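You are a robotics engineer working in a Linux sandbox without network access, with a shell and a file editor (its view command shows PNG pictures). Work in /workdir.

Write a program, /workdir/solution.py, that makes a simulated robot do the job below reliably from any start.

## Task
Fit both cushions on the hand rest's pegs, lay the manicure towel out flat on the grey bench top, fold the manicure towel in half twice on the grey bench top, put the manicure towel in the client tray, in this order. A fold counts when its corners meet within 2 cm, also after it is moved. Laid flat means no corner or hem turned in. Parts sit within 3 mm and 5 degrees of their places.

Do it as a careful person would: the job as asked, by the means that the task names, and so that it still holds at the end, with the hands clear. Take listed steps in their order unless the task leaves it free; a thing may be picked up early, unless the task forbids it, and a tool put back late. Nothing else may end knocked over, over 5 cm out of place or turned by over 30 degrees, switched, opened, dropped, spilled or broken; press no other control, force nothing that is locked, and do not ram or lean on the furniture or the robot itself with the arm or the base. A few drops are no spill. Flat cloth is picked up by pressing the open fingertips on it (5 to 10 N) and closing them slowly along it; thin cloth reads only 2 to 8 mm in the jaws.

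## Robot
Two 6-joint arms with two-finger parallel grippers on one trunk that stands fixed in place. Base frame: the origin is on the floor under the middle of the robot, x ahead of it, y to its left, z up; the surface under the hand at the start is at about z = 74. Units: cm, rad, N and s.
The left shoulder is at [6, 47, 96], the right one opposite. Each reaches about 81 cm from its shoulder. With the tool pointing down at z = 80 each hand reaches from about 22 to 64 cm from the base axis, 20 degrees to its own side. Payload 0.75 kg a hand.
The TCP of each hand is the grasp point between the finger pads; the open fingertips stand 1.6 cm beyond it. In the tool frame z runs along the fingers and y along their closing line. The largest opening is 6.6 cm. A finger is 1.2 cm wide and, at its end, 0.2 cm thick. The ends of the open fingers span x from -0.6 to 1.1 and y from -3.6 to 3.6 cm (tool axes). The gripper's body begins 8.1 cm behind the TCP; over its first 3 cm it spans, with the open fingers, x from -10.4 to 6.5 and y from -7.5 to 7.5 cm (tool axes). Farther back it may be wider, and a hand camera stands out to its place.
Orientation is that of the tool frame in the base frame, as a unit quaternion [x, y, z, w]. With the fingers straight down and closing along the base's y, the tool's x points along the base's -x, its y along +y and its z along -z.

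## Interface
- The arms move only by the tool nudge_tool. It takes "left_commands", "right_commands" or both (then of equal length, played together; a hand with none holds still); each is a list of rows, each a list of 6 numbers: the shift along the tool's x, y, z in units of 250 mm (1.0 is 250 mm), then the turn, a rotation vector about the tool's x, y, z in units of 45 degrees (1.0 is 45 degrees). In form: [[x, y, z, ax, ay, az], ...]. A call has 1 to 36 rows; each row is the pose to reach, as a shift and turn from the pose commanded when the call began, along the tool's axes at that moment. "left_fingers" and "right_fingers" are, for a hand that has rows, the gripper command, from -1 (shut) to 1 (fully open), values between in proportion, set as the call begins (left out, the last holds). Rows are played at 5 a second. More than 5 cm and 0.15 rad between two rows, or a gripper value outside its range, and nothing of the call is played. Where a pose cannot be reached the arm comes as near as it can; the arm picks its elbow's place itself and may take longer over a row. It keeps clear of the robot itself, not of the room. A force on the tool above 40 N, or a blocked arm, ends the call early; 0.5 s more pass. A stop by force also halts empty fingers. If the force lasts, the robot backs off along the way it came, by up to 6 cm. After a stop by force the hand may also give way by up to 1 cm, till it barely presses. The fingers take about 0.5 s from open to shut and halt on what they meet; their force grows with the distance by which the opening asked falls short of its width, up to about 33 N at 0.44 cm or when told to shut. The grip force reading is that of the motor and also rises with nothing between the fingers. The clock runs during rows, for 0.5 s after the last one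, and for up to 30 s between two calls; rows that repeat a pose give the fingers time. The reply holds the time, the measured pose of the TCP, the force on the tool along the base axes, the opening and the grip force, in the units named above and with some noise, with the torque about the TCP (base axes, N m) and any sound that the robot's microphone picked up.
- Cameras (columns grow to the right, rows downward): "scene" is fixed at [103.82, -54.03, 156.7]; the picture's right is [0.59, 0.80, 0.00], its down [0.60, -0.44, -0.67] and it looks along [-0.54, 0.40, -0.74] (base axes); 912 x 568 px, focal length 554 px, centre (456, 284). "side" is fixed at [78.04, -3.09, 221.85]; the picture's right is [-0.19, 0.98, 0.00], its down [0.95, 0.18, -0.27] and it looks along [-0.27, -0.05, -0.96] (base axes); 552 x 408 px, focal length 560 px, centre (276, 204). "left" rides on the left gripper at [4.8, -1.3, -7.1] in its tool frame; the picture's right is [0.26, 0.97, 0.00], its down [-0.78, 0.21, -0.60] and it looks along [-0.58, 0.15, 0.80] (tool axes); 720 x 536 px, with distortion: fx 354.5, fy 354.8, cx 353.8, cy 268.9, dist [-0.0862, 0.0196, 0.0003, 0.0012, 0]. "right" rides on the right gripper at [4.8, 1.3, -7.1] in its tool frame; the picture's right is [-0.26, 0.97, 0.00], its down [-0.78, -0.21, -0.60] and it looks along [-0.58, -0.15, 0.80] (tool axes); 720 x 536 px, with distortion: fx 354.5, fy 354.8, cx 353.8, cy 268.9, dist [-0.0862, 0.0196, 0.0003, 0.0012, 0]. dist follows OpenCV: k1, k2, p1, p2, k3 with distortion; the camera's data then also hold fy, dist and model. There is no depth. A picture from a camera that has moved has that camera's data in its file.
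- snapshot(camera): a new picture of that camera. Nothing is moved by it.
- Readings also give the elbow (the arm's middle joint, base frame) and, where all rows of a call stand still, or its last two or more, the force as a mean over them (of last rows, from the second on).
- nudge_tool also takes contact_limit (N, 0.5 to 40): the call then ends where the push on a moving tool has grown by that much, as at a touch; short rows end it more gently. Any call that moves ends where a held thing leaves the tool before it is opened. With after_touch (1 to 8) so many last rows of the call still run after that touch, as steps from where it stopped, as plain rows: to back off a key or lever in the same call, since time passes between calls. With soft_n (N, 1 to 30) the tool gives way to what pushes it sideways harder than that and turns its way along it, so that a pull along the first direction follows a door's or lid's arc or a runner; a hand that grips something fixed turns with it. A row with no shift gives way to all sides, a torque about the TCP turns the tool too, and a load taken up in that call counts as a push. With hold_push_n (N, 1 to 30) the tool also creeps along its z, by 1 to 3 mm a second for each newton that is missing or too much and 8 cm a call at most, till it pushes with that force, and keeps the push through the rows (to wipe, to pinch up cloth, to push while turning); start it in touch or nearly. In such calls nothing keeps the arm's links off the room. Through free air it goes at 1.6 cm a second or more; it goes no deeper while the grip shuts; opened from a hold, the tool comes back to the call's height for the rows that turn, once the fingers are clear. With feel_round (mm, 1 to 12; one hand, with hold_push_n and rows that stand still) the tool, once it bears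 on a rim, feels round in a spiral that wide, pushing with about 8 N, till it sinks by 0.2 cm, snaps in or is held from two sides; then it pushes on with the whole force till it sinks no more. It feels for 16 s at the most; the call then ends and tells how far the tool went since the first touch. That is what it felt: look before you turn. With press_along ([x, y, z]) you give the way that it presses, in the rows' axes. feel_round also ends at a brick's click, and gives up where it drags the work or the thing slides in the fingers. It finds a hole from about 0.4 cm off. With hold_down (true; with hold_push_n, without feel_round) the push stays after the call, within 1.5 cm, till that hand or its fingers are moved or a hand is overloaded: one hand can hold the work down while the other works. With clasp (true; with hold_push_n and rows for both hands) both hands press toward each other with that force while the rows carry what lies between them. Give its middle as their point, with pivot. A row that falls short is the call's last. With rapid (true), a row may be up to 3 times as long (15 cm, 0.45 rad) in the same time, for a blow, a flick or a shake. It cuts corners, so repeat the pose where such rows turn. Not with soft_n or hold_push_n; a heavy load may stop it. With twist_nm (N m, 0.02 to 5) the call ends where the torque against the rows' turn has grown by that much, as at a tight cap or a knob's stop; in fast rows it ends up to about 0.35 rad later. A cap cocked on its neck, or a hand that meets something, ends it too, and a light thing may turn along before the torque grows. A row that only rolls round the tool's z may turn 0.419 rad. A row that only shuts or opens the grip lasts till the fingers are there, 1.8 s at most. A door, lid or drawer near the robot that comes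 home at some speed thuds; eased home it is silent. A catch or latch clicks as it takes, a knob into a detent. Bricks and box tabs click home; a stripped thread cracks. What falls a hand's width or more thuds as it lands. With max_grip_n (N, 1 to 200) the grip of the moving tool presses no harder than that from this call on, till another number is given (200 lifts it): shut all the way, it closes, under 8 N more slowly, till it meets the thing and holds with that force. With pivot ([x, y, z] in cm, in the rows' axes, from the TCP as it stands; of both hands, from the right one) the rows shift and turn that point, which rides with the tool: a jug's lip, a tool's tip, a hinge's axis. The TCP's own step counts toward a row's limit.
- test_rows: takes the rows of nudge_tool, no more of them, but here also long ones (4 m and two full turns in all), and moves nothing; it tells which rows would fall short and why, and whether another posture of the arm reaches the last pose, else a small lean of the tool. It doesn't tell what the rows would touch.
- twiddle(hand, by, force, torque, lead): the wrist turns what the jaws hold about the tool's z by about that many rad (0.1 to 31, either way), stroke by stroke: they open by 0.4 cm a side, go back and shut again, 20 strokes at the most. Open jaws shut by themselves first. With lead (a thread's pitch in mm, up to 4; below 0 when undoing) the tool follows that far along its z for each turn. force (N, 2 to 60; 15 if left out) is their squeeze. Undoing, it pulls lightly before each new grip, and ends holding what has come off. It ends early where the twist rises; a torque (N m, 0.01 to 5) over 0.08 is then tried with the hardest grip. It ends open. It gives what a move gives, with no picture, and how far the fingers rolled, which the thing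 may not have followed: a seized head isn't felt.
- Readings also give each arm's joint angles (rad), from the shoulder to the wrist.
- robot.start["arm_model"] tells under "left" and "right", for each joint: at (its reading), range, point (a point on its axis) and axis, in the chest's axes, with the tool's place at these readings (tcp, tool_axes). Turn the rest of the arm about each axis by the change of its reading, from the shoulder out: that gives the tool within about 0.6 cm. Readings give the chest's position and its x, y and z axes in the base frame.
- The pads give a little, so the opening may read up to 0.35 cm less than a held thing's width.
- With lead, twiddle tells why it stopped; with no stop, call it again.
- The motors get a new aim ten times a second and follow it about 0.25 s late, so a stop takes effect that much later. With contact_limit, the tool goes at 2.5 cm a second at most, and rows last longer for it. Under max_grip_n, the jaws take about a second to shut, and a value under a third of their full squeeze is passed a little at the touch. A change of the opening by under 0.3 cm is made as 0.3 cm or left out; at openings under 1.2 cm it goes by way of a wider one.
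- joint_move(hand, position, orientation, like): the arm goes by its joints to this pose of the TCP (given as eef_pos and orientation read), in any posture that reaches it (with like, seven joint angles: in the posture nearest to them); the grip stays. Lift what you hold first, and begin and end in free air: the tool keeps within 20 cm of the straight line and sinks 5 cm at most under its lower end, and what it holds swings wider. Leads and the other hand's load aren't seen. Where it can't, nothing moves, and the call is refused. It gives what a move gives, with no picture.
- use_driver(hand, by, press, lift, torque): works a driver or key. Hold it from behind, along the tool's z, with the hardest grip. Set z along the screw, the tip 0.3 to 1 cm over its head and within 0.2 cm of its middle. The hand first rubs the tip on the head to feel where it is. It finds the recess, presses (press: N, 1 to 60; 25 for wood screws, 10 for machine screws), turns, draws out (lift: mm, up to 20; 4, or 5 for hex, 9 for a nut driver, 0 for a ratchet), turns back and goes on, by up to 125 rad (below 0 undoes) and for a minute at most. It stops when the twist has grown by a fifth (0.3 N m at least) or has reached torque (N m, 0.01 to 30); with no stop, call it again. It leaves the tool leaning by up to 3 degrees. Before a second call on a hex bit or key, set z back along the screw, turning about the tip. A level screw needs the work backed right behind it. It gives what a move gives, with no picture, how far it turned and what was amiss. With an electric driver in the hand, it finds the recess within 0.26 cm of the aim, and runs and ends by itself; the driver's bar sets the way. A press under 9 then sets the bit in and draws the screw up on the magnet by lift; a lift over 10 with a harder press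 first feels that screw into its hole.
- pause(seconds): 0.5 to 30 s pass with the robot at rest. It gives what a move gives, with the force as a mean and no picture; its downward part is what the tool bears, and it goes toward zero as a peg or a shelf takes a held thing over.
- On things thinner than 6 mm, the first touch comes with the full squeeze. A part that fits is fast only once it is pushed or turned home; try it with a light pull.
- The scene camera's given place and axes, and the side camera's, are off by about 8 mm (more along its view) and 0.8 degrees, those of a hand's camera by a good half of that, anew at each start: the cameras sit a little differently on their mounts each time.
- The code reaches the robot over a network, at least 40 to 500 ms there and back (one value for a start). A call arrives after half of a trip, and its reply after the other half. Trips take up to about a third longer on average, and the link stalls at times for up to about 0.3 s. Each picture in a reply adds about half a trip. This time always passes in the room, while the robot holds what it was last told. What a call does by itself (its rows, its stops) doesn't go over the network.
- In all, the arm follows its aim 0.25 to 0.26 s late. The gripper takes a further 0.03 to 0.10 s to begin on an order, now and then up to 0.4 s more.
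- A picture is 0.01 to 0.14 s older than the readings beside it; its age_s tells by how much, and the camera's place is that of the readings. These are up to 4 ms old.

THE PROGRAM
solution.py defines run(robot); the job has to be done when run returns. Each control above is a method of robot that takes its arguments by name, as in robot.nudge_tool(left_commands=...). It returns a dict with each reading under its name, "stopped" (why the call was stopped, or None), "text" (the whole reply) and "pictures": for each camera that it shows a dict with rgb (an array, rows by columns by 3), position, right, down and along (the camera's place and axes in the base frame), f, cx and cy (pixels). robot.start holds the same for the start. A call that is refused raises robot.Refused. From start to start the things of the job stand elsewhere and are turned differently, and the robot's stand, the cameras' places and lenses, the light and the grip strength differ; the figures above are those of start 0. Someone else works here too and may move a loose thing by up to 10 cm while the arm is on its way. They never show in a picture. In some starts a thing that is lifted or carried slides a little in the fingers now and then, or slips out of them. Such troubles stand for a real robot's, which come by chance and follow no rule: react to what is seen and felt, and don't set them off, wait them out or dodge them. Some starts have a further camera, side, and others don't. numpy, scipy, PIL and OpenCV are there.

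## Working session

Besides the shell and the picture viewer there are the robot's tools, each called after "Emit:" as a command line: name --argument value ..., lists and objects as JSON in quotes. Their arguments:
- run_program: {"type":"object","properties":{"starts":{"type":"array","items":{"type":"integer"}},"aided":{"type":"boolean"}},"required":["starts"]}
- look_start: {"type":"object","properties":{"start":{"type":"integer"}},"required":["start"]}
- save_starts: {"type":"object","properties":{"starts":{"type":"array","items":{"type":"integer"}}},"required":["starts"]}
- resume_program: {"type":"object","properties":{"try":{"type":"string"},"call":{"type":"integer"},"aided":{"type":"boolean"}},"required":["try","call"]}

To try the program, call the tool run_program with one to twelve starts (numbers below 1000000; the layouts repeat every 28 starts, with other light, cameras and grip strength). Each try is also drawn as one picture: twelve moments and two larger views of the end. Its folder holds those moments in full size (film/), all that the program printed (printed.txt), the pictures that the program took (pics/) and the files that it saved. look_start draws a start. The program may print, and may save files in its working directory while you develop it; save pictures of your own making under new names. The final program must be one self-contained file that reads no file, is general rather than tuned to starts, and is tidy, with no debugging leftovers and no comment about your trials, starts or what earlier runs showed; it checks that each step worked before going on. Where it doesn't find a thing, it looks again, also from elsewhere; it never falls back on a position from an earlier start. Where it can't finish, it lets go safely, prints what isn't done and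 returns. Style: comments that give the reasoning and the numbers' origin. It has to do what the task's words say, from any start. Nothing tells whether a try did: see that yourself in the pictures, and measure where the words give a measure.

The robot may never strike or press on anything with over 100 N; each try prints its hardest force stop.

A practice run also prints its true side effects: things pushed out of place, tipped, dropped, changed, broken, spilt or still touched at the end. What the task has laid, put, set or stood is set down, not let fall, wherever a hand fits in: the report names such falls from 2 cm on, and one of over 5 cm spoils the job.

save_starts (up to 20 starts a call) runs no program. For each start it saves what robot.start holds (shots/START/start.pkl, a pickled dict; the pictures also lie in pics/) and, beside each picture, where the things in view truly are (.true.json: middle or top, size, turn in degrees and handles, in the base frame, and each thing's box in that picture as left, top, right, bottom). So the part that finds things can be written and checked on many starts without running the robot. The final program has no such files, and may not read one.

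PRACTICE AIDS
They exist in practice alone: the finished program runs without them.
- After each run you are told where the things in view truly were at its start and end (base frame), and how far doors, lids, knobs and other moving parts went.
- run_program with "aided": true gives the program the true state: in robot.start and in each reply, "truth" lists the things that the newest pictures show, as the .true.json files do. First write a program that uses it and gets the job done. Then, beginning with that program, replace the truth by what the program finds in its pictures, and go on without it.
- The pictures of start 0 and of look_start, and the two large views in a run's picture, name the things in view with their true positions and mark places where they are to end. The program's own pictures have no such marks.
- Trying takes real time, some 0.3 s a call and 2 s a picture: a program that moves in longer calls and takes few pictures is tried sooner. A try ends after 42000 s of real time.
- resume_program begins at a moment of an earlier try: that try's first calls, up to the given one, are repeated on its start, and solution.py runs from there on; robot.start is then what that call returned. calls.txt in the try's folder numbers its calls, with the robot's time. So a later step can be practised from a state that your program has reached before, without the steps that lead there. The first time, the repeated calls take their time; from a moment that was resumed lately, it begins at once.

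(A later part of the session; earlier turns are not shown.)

View /workdir/v/b.png

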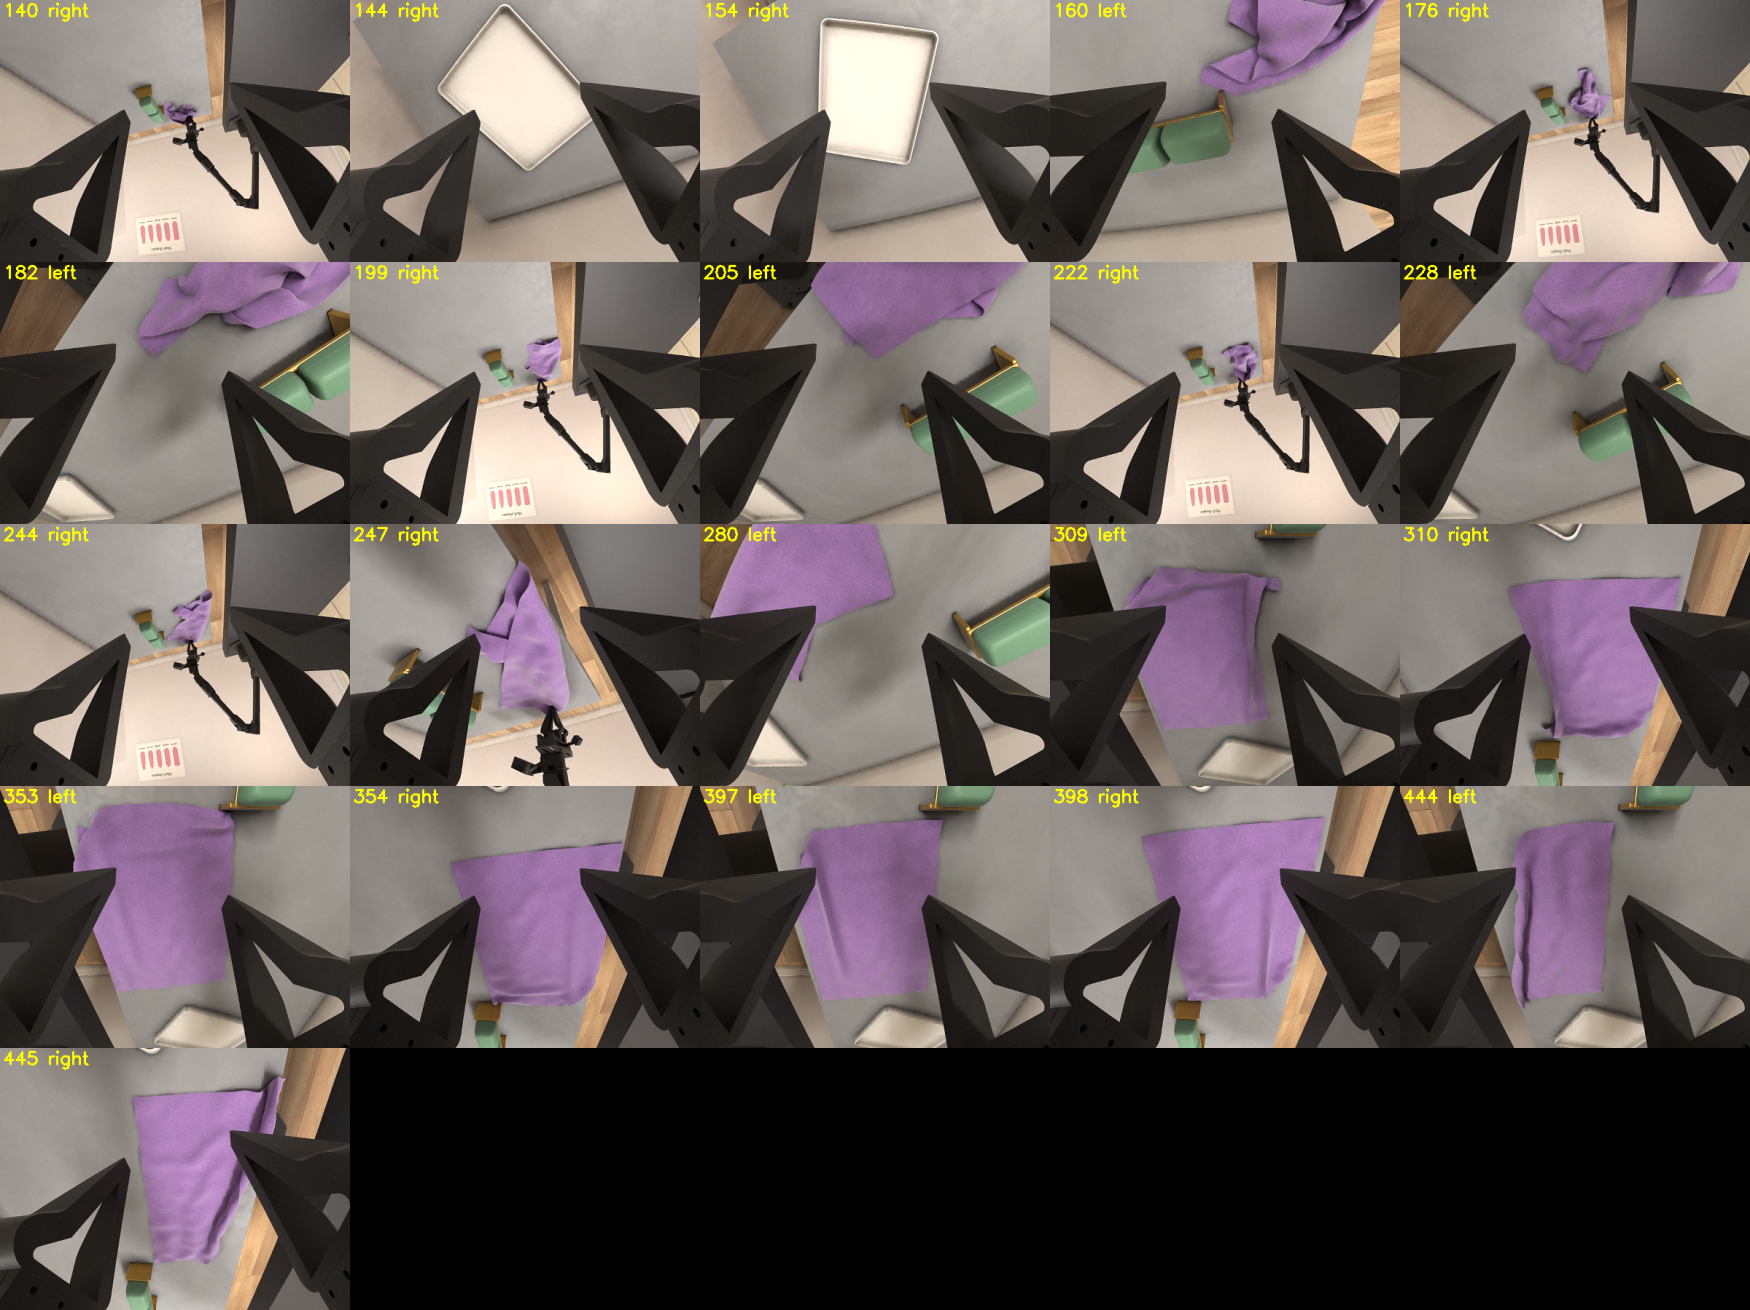

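```bash
cd /workdir; cut -c1-170 runs/077_start5/log.txt | sed -n '1,/checkpoint cush/p' | tail -70; sed -n 60,258p src/70_cushions.py
```

```text
rest offsets [0, np.float64(0.11749782554749272)]
  over [-0.02  0.01  1.69] down [0.12 0.03 1.02] then [ 0.19 -0.07  0.16] 59 [15.4 -5.3 -0.8]
in grip [ 0.08 -0.06 -0.02] pecks 1
track [ 0.16 -0.18 -0.01] [np.float64(0.02814814783299932), np.float64(0.025191634612419203)]
seat 1 [-0.04  0.1  -0.11] [-0.41 -0.21  0.16] 0.44840873372515905
seat -1 [0. 0. 0.] [0. 0. 0.] inf
rest offsets [np.float64(0.057811345414448524), np.float64(0.273355041367914)]
  over [0.03 0.04 1.72] down [ 0.18 -0.02  1.59] then [ 0.18 -0.02  1.59] 89 [-6.   5.8 23.8]
  over [-0.01  0.01  1.57] down [ 0.29 -0.06  1.6 ] then [ 0.29 -0.06  1.6 ] 96 [-9.3  5.5 21.2]
  over [0.01 0.07 1.59] down [0.43 0.03 1.57] then [0.43 0.03 1.57] 102 [-3.6  7.  24.5]
rest offsets [np.float64(0.0431461383811607), np.float64(0.230272489973539)]
  over [-0.05 -0.    1.67] down [ 0.35 -0.17  1.63] then [ 0.35 -0.17  1.63] 109 [-8.6  4.4 20.3]
  over [0.02 0.04 1.72] down [0.26 0.02 1.6 ] then [0.26 0.02 1.6 ] 112 [ 3.4  3.7 22.1]
  over [ 0.03 -0.07  1.62] down [ 0.27 -0.09  1.63] then [ 0.27 -0.09  1.63] 119 [ 3.4  2.2 24.9]
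rest offsets [np.float64(0.08322418372789693), 0]
  over [0.03 0.01 1.68] down [ 0.53 -0.09  1.68] then [ 0.53 -0.09  1.68] 128 [-1.4  5.8 27.2]
  over [0.15 0.01 1.57] down [ 0.46 -0.02  1.52] then [ 0.46 -0.02  1.52] 137 [ 3.   5.3 22.1]
  over [-0.01  0.05  1.65] down [0.06 0.1  1.33] then [0.06 0.1  1.33] 144 [-2.3  6.5 21. ]
rest offsets [0, np.float64(0.15102386026354575)]
  over [0.07 0.04 1.53] down [0.17 0.03 1.48] then [0.17 0.03 1.48] 152 [-8.4  8.7 22.9]
  over [-0.02  0.03  1.54] down [ 0.3  -0.14  1.47] then [ 0.3  -0.14  1.47] 157 [-3.9  4.8 23.4]
  over [0.13 0.02 1.69] down [ 0.17 -0.05  0.43] then [ 0.17 -0.05  0.43] 165 [-2.7  1.8 11.3]
in grip [0.13 0.01 0.54] pecks 12
rest offsets [np.float64(0.26256946407133963), np.float64(0.1445680832997289)]
  over [0.08 0.01 1.59] down [0.28 0.01 1.6 ] then [0.28 0.01 1.6 ] 175 [-8.4  6.4 24.1]
  over [-0.05 -0.05  1.59] down [ 0.52 -0.13  1.67] then [ 0.52 -0.13  1.67] 179 [-6.   3.  23.6]
  over [ 0.01 -0.05  1.65] down [ 0.37 -0.23  1.61] then [ 0.37 -0.23  1.61] 184 [ 3.9  1.  22.3]
rest offsets [np.float64(0.2596687660424783), np.float64(0.12410168233767747)]
  over [-0.03  0.05  1.63] down [ 0.31 -0.13  1.62] then [ 0.31 -0.13  1.62] 191 [-3.6  2.9 22.2]
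  over [-0.01  0.07  1.63] down [0.29 0.01 1.66] then [0.29 0.01 1.66] 196 [-11.5   7.8  23.9]
  over [-0.   -0.02  1.66] down [ 0.45 -0.27  1.68] then [ 0.45 -0.27  1.68] 202 [ 1.   1.4 20.8]
rest offsets [np.float64(0.2958256314355082), 0]
  over [ 0.   -0.    1.76] down [ 0.1  -0.02  1.57] then [ 0.1  -0.02  1.57] 206 [-0.7  5.4 22.1]
track [-0.02 -0.25  0.01] [np.float64(0.01960338074526616), np.float64(0.022264851359673897)]
seat 1 [-0.01  0.01 -0.02] [-0.2  -0.13 -0.2 ] 0.8111493813130922
seat -1 [0. 0. 0.] [0. 0. 0.] inf
rest offsets [np.float64(0.08490250524024172), np.float64(0.28781957136039177)]
  over [-0.05 -0.01  1.66] down [ 0.26 -0.2   1.23] then [ 0.26 -0.2   1.23] 239 [-2.6  2.7 18.9]
  over [ 0.03 -0.07  1.54] down [ 0.36 -0.2   1.24] then [ 0.36 -0.2   1.24] 248 [ 0.3 -0.2 17.2]
  over [-0.05  0.04  1.71] down [ 0.18 -0.08  1.21] then [ 0.18 -0.08  1.21] 253 [-8.9  5.8 19.9]
rest offsets [np.float64(0.14243548831350042), 0]
  over [-0.03  0.03  1.54] down [-0.02  0.04  0.17] then [-0.02  0.04  0.17] 260 [-7.6  2.5 10.1]
in grip [ 0.11 -0.18 -0.14] pecks 4
track [0.14 0.04 0.  ] [np.float64(0.034243792506523936), np.float64(0.02806922155074807)]
seat 1 [ 0.04 -0.02 -0.1 ] [-0.33 -0.01  0.06] 0.7249418742944058
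seat -1 [-0.03 -0.13  0.01] [ 0.32 -0.66 -0.64] 0.3315443771167792
== checkpoint cush call 271
        change = values["change"]
        shape = [CUSHION_SHAPE[0] * [1, 1 + change[6], 1]]
        return outline_misfit(shape, in_camera @ small_pose(change[:6]), points, scale)
    values = {"change": np.zeros(7)}
    robust_fit([(["change"], misfit)], values, {"change": (0, spread)}, (25, 6, 2))
    return guess @ small_pose(values["change"][:6]), np.percentile(np.abs(misfit(values, 2)), 65)


def measure_standing(view, guess):
    """The pose of the cushion that stands near a guess, whose turn may be far off."""
    guesses = [guess] + [flat_pose(oblong(view.on_plane(c, CUSHION[2] / 2))[0])
                         for c in nearest_green(view, guess)]
    for turn in (0, np.pi / 3, -np.pi / 3):
        for start in guesses:
            pose, misfit = fit_cushion_outline(view, start @ flat_pose([0, 0, turn], 0), STANDING)
            if misfit < 2.5 and abs(pose.p[2] - BENCH_Z) < 0.8:
                return flat_pose([*pose.p[:2], angle_of(pose.R[:, 0])], pose.p[2])
    raise Failed("no upright cushion is where it was seen")


def measure_held(rig, view, held, seated):
    """The held cushion's pose in the tool frame."""
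    if rig.arms["left"].opening < HELD_WIDTH[0]:
        raise Failed("the cushion has slipped out of the fingers")
    tool = rig.pose("left")
    pose, misfit = fit_cushion_outline(view, tool @ held, HELD, [seat_pose(rig, s) for s in seated])
    if misfit > 8:
        raise Failed("the cushion is not to be seen in the fingers")
    return tool.inverse() @ pose


def plan_cushion_grip(rig, cushion, seat, obstacles):
    """The grip that suits both a cushion's place and its seat: score, tool pose, held pose."""
    arm, options = rig.arms["left"], []
    for turn in (0, np.pi):
        turned = cushion @ flat_pose([0, 0, turn], 0)
        for lean in np.radians([20, 10, 30, 0, 40]):
            held = tip_pose(GRIP_HEIGHT * UP, tool_axes(0, lean)).inverse()
            grip, seated = turned @ held.inverse(), seat_pose(rig, seat) @ held.inverse()
            ease = min(arm.ease(pose.shifted(lift * UP))
                       for pose, lift in ((grip, 0), (grip, 11), (seated, 0), (seated, 5)))
            room = clearance(grip, MAX_OPENING, obstacles)
            options.append((min(ease, 0.6) + min(room, 1.5) / 2 - 0.3 * abs(lean - 0.33)
                            - 9 * (ease < 0), grip, held))
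    return max(options, key=lambda option: option[0])


def grip_cushion(rig, grip):
    """From over a cushion, come down round it and shut the jaws."""
    rig.settle("left", grip.shifted(3.0 * UP), 0.15)
    rig.move("left", grip, speed=1.0)
    rig.settle("left", grip, 0.15)
    rig.grip("left", 0)
    if not HELD_WIDTH[0] < rig.arms["left"].opening < HELD_WIDTH[1]:
        raise Failed(f"the jaws closed to {rig.arms['left'].opening} cm, not on the cushion")


def pick_cushion(rig, seat, seated):
    """Find a loose cushion and grip it; its pose in the tool frame."""
    places = next(filter(None, (spot_cushions(rig, v, seated) for v in views_from_anywhere(rig))), None)
    if places is None:
        raise Failed("no loose cushion is to be seen")
    rest = rest_obstacle(rig, PLATE_TOP + (CUSHION[2] if seated else PEG_HEIGHT))
    choices = [(flat_pose(place), [rest] + [(p, CUSHION_HALF, CUSHION[2]) for p in places if p is not place])
               for place in places]
    cushion, obstacles = max(choices, key=lambda c: plan_cushion_grip(rig, c[0], seat, c[1])[0])
    rig.rise(["left"], 12)
    heading = angle_of(cushion.p - rig.arms["left"].shoulder)
    rig.travel({"left": rig.gaze("left", cushion.p + 2 * UP, heading, 0, 26)},
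               grips={"left": MAX_OPENING})
    # Each look is closer than the last, and shows whether somebody has moved it meanwhile.
    for lift in (9.0, 3.4, None):
        before, cushion = cushion, measure_standing(rig.look("left"), cushion)
        score, grip, held = plan_cushion_grip(rig, cushion, seat, obstacles)
        if score < -5:
            raise Failed("the cushion is out of reach")
        if lift is not None:
            rig.travel({"left": grip.shifted(lift * UP)})
    if norm(cushion.p - before.p) > 1.5:
        raise Failed("the cushion has been moved")
    grip_cushion(rig, grip)
    return held


def peck(rig, home):
    """Lower the held cushion onto the pegs with a few newtons; whether it went over them.

    Nothing slides while it bears, so the loose rest is not dragged.
    """
    rig.settle("left", home.shifted((PEG_HEIGHT + 1.0) * UP), 0.25)
    rig.settle("left", home.shifted((PEG_HEIGHT + 0.4) * UP), 0.08)
    over = rig.pose("left").p - home.p  # DEBUG
    rig.move("left", home.shifted(-0.2 * UP), speed=0.35, pressing=True)
    down = rig.pose("left").p - home.p  # DEBUG
    if PEG_HEIGHT - 0.45 < rig.pose("left").p[2] - home.p[2] < PEG_HEIGHT - 0.05:
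        # The pegs' chamfers have caught the holes' rims: a wiggle breaks the friction there.
        rig.play({"left": [Pose(home.p - 0.4 * UP, about_z(turn) @ home.R)
                           for turn in np.repeat([0.04, -0.04, 0.04, -0.04, 0], 2)]}, pressing=True)
    log("  over", over, "down", down, "then", rig.pose("left").p - home.p, rig.robot.n, rig.arms["left"].force)  # DEBUG
    return rig.pose("left").p[2] - home.p[2] < PEG_HEIGHT - 0.45


def push_on_pegs(rig, seat, held, seated):
    """Carry the held cushion over its pegs, find them and press it home."""
    rig.rise(["left"], GRIP_HEIGHT + 1.2, speed=1.0)
    held = measure_held(rig, rig.look("left"), held, [])
    rig.rise(["left"], CARRY_HEIGHT + (CUSHION[2] - PEG_HEIGHT if seated else 0))
    over = seat_pose(rig, seat) @ held.inverse()
    rig.travel({"left": over.shifted((rig.pose("left").p[2] - over.p[2]) * UP)})
    for count, offset in enumerate(PECKS):
        target = seat_pose(rig, seat) @ flat_pose([*(offset - [HELD_BIAS, 0]), 0], 0)
        rig.move("left", (target @ held.inverse()).shifted((PEG_HEIGHT + 1.0) * UP), speed=1.5)
        if count % 3 == 0:
            view = rig.look("left")
            held = measure_held(rig, view, held, seated)
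            offsets = [rest_offset(rig, v) or 0 for v in (view, rig.look("scene"))]
            log("rest offsets", offsets)  # DEBUG
            if max(offsets) > 0.9:
                raise Failed("the hand rest has been moved")
        home = target @ held.inverse()
        if not peck(rig, home):
            continue
        # The arm gives by 1 cm for 5 to 15 N, by its posture.
        rig.play({"left": [home.shifted(-depth * UP) for depth in (0.6, 0.9, 1.2, 1.2, 1.2, 0.7, 0.2)]},
                 pressing=True)
        held = measure_held(rig, rig.look("left"), held, seated)
        gap = (rig.pose("left") @ held).p[2] - target.p[2]
        log("in grip", (rig.pose("left") @ held).p - target.p, "pecks", count + 1)  # DEBUG
        if gap < -0.8:
            raise Failed("the hand rest is not under the cushion")
        if gap < 0.5:
            return
    raise Failed("the cushion does not go onto its pegs")


def fit_cushion(rig, seat, seated):
    """Fit one cushion, or else set it down again where it was taken from."""
    held = pick_cushion(rig, seat, seated)
    taken_at = rig.pose("left")
    try:
        push_on_pegs(rig, seat, held, seated)
    except Failed:
        if rig.arms["left"].opening > HELD_WIDTH[0]:
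            rig.rise(["left"], CARRY_HEIGHT + CUSHION[2], speed=1.5)
            rig.travel({"left": taken_at.shifted((rig.pose("left").p[2] - taken_at.p[2]) * UP)})
            rig.move("left", taken_at, speed=1.0)
        raise
    finally:
        rig.grip("left", MAX_OPENING)
        rig.rise(["left"], 14, speed=1.5)


def view_rest(rig):
    """The left hand's views of the rest, along it and from the side."""
    middle, along = seat_frame(rig)
    rig.rise(["left"], 14)
    views = []
    for heading in (along, along + np.pi / 2):
        poses = (rig.gaze("left", middle, heading, np.radians(lean), 26) for lean in (10, 20, 0, 30))
        pose = max(poses, key=lambda p: min(rig.arms["left"].ease(p), 0.5) - 9 * (p.p[0] < 22))
        rig.travel({"left": pose}, grips={"left": MAX_OPENING})
        views.append(rig.look("left"))
    return views


def seated_cushions(rig):
    """The seats that bear a cushion within the task's 3 mm and 5 degrees."""
    views = view_rest(rig)
    if not track_rest(rig, views):
        rig.park(["left"])
        rig.values["rest"] = find_rest(views_from_anywhere(rig))
        views = view_rest(rig)
        if not track_rest(rig, views):
            raise Failed("the hand rest's outline is not to be made out")
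    seated = []
    for seat in SEATS:
        pose, misfit = fit_cushion_outline(views[-1], seat_pose(rig, seat), SEATED,
                                           [seat_pose(rig, -seat)])
        off = seat_pose(rig, seat).inverse() @ pose
        log("seat", seat, off.p, np.degrees(rotvec(off.R)), misfit)  # DEBUG
        # On its pegs it cannot be aside, so only height and tilt are judged closely.
        if misfit < 4 and norm(off.p[:2]) < 1.0 and off.p[2] < 0.3 and norm(rotvec(off.R)) < 0.087:
            seated.append(seat)
    return seated


def fit_cushions(rig):
    seated = []
    for _ in range(7):
        try:
            fit_cushion(rig, next(s for s in SEATS if s not in seated), seated)
        except Failed as trouble:
            print("Trying again:", trouble)
        seated = seated_cushions(rig)
        if len(seated) == len(SEATS):
            return
    raise Failed(f"only {len(seated)} of the two cushions could be fitted")
```

```bash
cd /workdir; ls; wc -l src/*.py dev/*.py; cat b.sh r.sh
```

```text
__pycache__
b.sh
crop.sh
dev
last.sh
m.sh
mont.py
old
p.sh
pics
r.sh
runs
shots
show_truth.py
solution.py
src
start0
v
z.sh
    32 src/10_head.py
   148 src/20_geometry.py
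    86 src/30_arm.py
   185 src/40_vision.py
   253 src/50_rig.py
   157 src/60_survey.py
   258 src/70_cushions.py
   205 src/75_room.py
   219 src/80_cloth.py
   159 src/82_sight.py
   334 src/85_spread.py
   158 src/87_fold.py
    61 src/88_tray.py
    53 src/90_run.py
     1 dev/_blob.py
    16 dev/a1.py
    15 dev/a2.py
    24 dev/a3.py
    18 dev/a4.py
    15 dev/a5.py
     8 dev/a6.py
    25 dev/a7.py
    10 dev/a8.py
     9 dev/b1.py
    20 dev/b2.py
    15 dev/b3.py
    11 dev/c1.py
     6 dev/c2.py
     6 dev/c3.py
     4 dev/c4.py
     6 dev/c5.py
     7 dev/c6.py
    21 dev/c7.py
    32 dev/col.py
    22 dev/e1.py
    23 dev/e2.py
    25 dev/e3.py
    17 dev/e4.py
    38 dev/err1.py
    38 dev/err2.py
    41 dev/f.py
    13 dev/fing.py
    37 dev/fing2.py
    25 dev/fitrest0.py
     8 dev/g1.py
    66 dev/h.py
    23 dev/kin.py
    46 dev/ld.py
    64 dev/lib0.py
    37 dev/mock.py
    96 dev/mock2.py
    15 dev/mont.py
    21 dev/o1.py
    17 dev/o2.py
     9 dev/o3.py
    14 dev/o4.py
    34 dev/ov.py
     1 dev/p.py
    25 dev/p1.py
     3 dev/p2.py
     8 dev/q1.py
    14 dev/q2.py
    10 dev/q3.py
     6 dev/q4.py
     6 dev/rest.py
    17 dev/sq.py
     6 dev/t1.py
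    23 dev/t10.py
     4 dev/t11.py
    11 dev/t12.py
    10 dev/t13.py
    15 dev/t14.py
    21 dev/t15.py
    62 dev/t16.py
    72 dev/t17.py
    57 dev/t18.py
    60 dev/t19.py
    39 dev/t2.py
    24 dev/t20.py
    40 dev/t21.py
    16 dev/t22.py
     7 dev/t23.py
    44 dev/t24.py
    20 dev/t3.py
     8 dev/t4.py
    12 dev/t5.py
    25 dev/t6.py
     2 dev/t7.py
    32 dev/t7a.py
     9 dev/t8.py
    13 dev/t9.py
    11 dev/t_spot.py
    14 dev/top.py
    25 dev/vis0.py
    60 dev/vis1.py
    62 dev/x.py
    89 dev/y.py
   149 dev/z.py
  4438 total
#!/bin/bash
cd /workdir; cat src/[1-9]*.py "$@" > solution.py; python3 -m py_compile solution.py
#!/bin/bash
# r.sh RUN CHECKPOINT devfile : build a resume program
cd /workdir; echo "BLOB='$(base64 -w0 runs/$1/cp_$2.pkl)'" > dev/_blob.py; ./b.sh dev/h.py dev/_blob.py "${@:3}"
python3 -c "
import pickle; print('call',pickle.load(open('runs/$1/cp_$2.pkl','rb'))['n'])"
```

```bash
cd /workdir; cat src/10_head.py src/20_geometry.py src/30_arm.py
```

```text
"""Fit two cushions on a hand rest, spread a towel, fold it twice and put it in the tray.

Units are cm, rad and N unless a name says degrees; all places are in the base frame.
"""
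from collections import namedtuple
from itertools import chain

import cv2
import numpy as np
from scipy.ndimage import distance_transform_edt, gaussian_filter1d, map_coordinates
from scipy.spatial.transform import Rotation

HANDS = ("left", "right")
BENCH_Z = 74.0          # given height of the work surface
MAX_OPENING = 6.6       # given
TIP = np.array([0.35, 0.0, 1.6])    # the middle between the fingertips, in the tool frame

# Sizes of the things, measured in close pictures of them.
REST_HALF = (9.0, 3.2)  # half length and half width over the legs
PLATE_TOP = 5.0         # the plate's height over the bench
PEG_HEIGHT = 1.2
SEAT_OFFSET = 4.5       # from the rest's middle to the middle of each pair of pegs
CUSHION = (8.6, 5.2, 3.6)
TOWEL_LONG, TOWEL_SHORT = 39.8, 27.6
TRAY_HALF = (14.0, 11.0)
TRAY_RIM, TRAY_FLOOR = 2.2, 0.4


class Failed(Exception):
    """A step did not work; the text says what was seen."""


# ---------------------------------------------------------------- geometry

UP = np.array([0.0, 0.0, 1.0])


class Pose(namedtuple("Pose", "p R")):
    """A place and a rotation matrix."""

    def __matmul__(self, other):
        return Pose(self.p + self.R @ other.p, self.R @ other.R)

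    def inverse(self):
        return Pose(-self.R.T @ self.p, self.R.T)

    def apply(self, points):
        return np.asarray(points, float) @ self.R.T + self.p

    def shifted(self, by):
        return Pose(self.p + by, self.R)

    def towards(self, other, share):
        turn = rotvec(self.R.T @ other.R)
        return Pose(self.p + share * (other.p - self.p), self.R @ rotation(share * turn))


def rotation(vector):
    return cv2.Rodrigues(np.asarray(vector, float))[0]


def rotvec(matrix):
    return Rotation.from_matrix(matrix).as_rotvec()


def about_y(angle):
    c, s = np.cos(angle), np.sin(angle)
    return np.array([[c, 0, s], [0, 1, 0], [-s, 0, c]])


def about_z(angle):
    c, s = np.cos(angle), np.sin(angle)
    return np.array([[c, -s, 0], [s, c, 0], [0, 0, 1]])


def small_pose(six):
    """The pose given by a shift and a rotation vector."""
    return Pose(np.asarray(six[:3], float), rotation(six[3:]))


def flat_pose(place, z=BENCH_Z):
    """The pose of a thing that stands at (x, y, yaw)."""
    return Pose(np.array([place[0], place[1], z]), about_z(place[2]))


def tool_axes(heading, lean=0.0):
    """Fingers down, then leaning by `lean` toward `heading`, the way the hand camera looks.

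    The closing line stays level, so both fingertips meet a level surface together.
    """
    return about_z(heading) @ about_y(np.pi - lean)


def tip_pose(point, axes):
    """The TCP pose that puts the middle between the fingertips at a point."""
    return Pose(np.asarray(point, float) - axes @ TIP, axes)


def at_height(xy, height):
    return np.array([xy[0], xy[1], BENCH_Z + height])


def norm(vector):
    return np.linalg.norm(vector, axis=-1)


def unit(vector):
    return vector / np.maximum(norm(vector), 1e-9)[..., None]


def direction(angle):
    return np.array([np.cos(angle), np.sin(angle)])


def angle_of(vector):
    return np.arctan2(vector[1], vector[0])


def wrap(angle, period=2 * np.pi):
    return (angle + period / 2) % period - period / 2


def grid(*axes):
    return np.stack(np.meshgrid(*axes, indexing="ij"), -1).reshape(-1, len(axes)).astype(float)


def box_distance(points, half):
    """Signed distance of points from a box round the origin."""
    beyond = np.abs(points) - half
    return norm(np.maximum(beyond, 0)) + np.minimum(beyond.max(-1), 0)


def hull_distance(corners, points):
    """Signed distance of 2-D points from the convex hull of some corners."""
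    hull = corners[cv2.convexHull(corners.astype(np.float32), returnPoints=False)[:, 0]]
    edges = np.roll(hull, -1, 0) - hull
    normals = unit(np.c_[edges[:, 1], -edges[:, 0]])
    return (points @ normals.T - (hull * normals).sum(1)).max(1)


def robust_fit(groups, values, priors, scales, rounds=6):
    """Gauss-Newton fit with Cauchy weights; changes the blocks named in `priors`.

    groups: (names, function) pairs, the function giving residuals for `values`.
    priors: name -> (mean, spread).  scales: the residual sizes still trusted, coarse to fine.
    """
    span, size = {}, 0
    for name in priors:
        span[name] = slice(size, size + len(values[name]))
        size += len(values[name])
    mean = np.concatenate([np.broadcast_to(priors[n][0], len(values[n])) for n in priors])
    spread = np.concatenate([np.broadcast_to(priors[n][1], len(values[n])) for n in priors])
    for scale in scales:
        for _ in range(rounds):
            now = np.concatenate([values[n] for n in priors])
            normal, slope = np.diag(spread ** -2.0), (now - mean) / spread ** 2
            for names, function in groups:
                misfit = function(values, scale)
                columns, jacobian = [], []
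                for name in (n for n in names if n in span):
                    for k in range(len(values[name])):
                        nudged = values[name].copy()
                        nudged[k] += 1e-5
                        change = (function({**values, name: nudged}, scale) - misfit) / 1e-5
                        jacobian.append(np.where(np.abs(change) < 1e4, change, 0))
                        columns.append(span[name].start + k)
                if not columns or not len(misfit):
                    continue
                # Points of one outline share their errors: it counts as 20 points at most.
                weight = min(1, 20 / len(misfit)) / (scale ** 2 + misfit ** 2)
                jacobian = np.array(jacobian)
                normal[np.ix_(columns, columns)] += (jacobian * weight) @ jacobian.T
                slope[columns] += (jacobian * weight) @ misfit
            step = -np.linalg.solve(normal, slope)
            for name in priors:
                values[name] = values[name] + step[span[name]]
            if step @ normal @ step < 0.01:
                break


# ---------------------------------------------------------------- the arms

# How far each joint (waist to wrist roll) stays behind its command, a little under the dead
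# band that the joint readings show, so that making up for it does not overshoot.
FRICTION = np.array([0.0025, 0.016, 0.004, 0.002, 0.003, 0.002])
ROW_SHIFT, ROW_TURN = 3.2, 0.10     # the limits of 5 cm and 0.15 rad, less room for FRICTION
MAX_ROWS = 36
# The robot keeps these outermost points of a gripper's body in front of its own stand, whose
# face is at x = 18.3 up to z = 86 (found with test_rows).
BODY = np.array([[-11.9, 0, -8.1], [6.5, 0, -8.1], [0, 7.5, -8.1], [0, -7.5, -8.1]])
STAND_X, STAND_Z = 18.3, 86.0


class Arm:
    """Closed-form kinematics of one arm, and the state of its command."""

    def __init__(self, name, start):
        self.name = name
        model = start["arm_model"][name]
        points = np.array(model["point"])
        self.shoulder = points[1] + start["chest position"]
        upper = points[3] - points[1]
        self.upper, self.fore = norm(upper), norm(points[5] - points[3])
        self.hand = norm(model["tcp"] - points[5])
        self.bend = np.arctan2(norm(upper[:2]), upper[2]) - model["at"][1]
        self.limits = np.delete(np.array(model["range"]), 2, axis=0)
        self.update(start)
        self.mount = self.read.inverse() @ camera_pose(start["pictures"][name])
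        self.aim = self.joints(self.read)   # the joint readings last asked for
        self.lag = np.zeros(6)              # what the command adds to them against friction
        self.errors = np.zeros(8)           # of its readings, as last fitted (see joint_errors)
        self.pressing = False               # True while something keeps the tool from its aim

    def update(self, reply):
        self.read = Pose(np.array(reply[self.name + "_eef_pos"]),
                         Rotation.from_quat(reply[self.name + "_orientation"]).as_matrix())
        self.opening = reply[self.name + "_opening"]
        self.force = np.array(reply[self.name + "_wrist_force"])

    def links(self, q):
        """Elbow, wrist and tool pose at joint angles q."""
        plane = about_z(q[0])
        elbow = self.shoulder + self.upper * plane @ about_y(q[1] + self.bend)[:, 2]
        forearm = plane @ about_y(q[1] + q[2])
        wrist = elbow + self.fore * forearm[:, 2]
        axes = forearm @ about_z(q[3]) @ about_y(q[4]) @ about_z(q[5])
        return elbow, wrist, Pose(wrist + self.hand * axes[:, 2], axes)

    def pose_at(self, q):
        return self.links(q)[2]

    def joints(self, pose):
        """Joint angles for a pose, elbow up; the arm is stretched toward one out of reach."""
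        to_wrist = pose.p - self.hand * pose.R[:, 2] - self.shoulder
        span = min(norm(to_wrist), self.upper + self.fore - 1e-6)
        slope = np.arctan2(norm(to_wrist[:2]), to_wrist[2])
        spread = (self.upper ** 2 - self.fore ** 2) / span
        upper = slope - np.arccos(np.clip((span + spread) / (2 * self.upper), -1, 1))
        fore = slope + np.arccos(np.clip((span - spread) / (2 * self.fore), -1, 1))
        waist, shoulder = angle_of(to_wrist), upper - self.bend
        wrist = (about_z(waist) @ about_y(fore)).T @ pose.R
        return np.array([waist, shoulder, fore - shoulder, angle_of(wrist[:2, 2]),
                         np.arccos(np.clip(wrist[2, 2], -1, 1)),
                         np.arctan2(wrist[2, 1], -wrist[2, 0])])

    def joint_errors(self, q, errors):
        """True minus read joint angles: six offsets, and sag of shoulder and elbow."""
        reach = np.sin(q[1] + self.bend) * self.upper + np.sin(q[1] + q[2]) * self.fore
        return errors[:6] + np.array([0, errors[6], errors[7], 0, 0, 0]) * (reach - 50) / 50

    def true_pose(self, read, errors):
        q = self.joints(read)
        return self.pose_at(q + self.joint_errors(q, errors))

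    def ease(self, pose):
        """How comfortably the arm holds a pose: below 0 it cannot, from 1 on with room to spare."""
        q = self.joints(pose)
        stretch = self.upper + self.fore - norm(pose.p - self.hand * pose.R[:, 2] - self.shoulder)
        room = np.minimum(q - self.limits[:, 0], self.limits[:, 1] - q).min()
        body = self.pose_at(q - self.joint_errors(q, self.errors)).apply(BODY)
        in_front = (body[:, 0] - STAND_X + np.maximum(body[:, 2] - STAND_Z, 0)).min()
        # Near a straight wrist (q[4] = 0) the forearm would have to spin, so that is kept off.
        return min((stretch - 1.0) / 3.0, (room - 0.15) / 0.2, (q[4] - 0.2) / 0.3,
                   (1.9 - abs(q[3])) / 0.6, in_front / 1.5)
```

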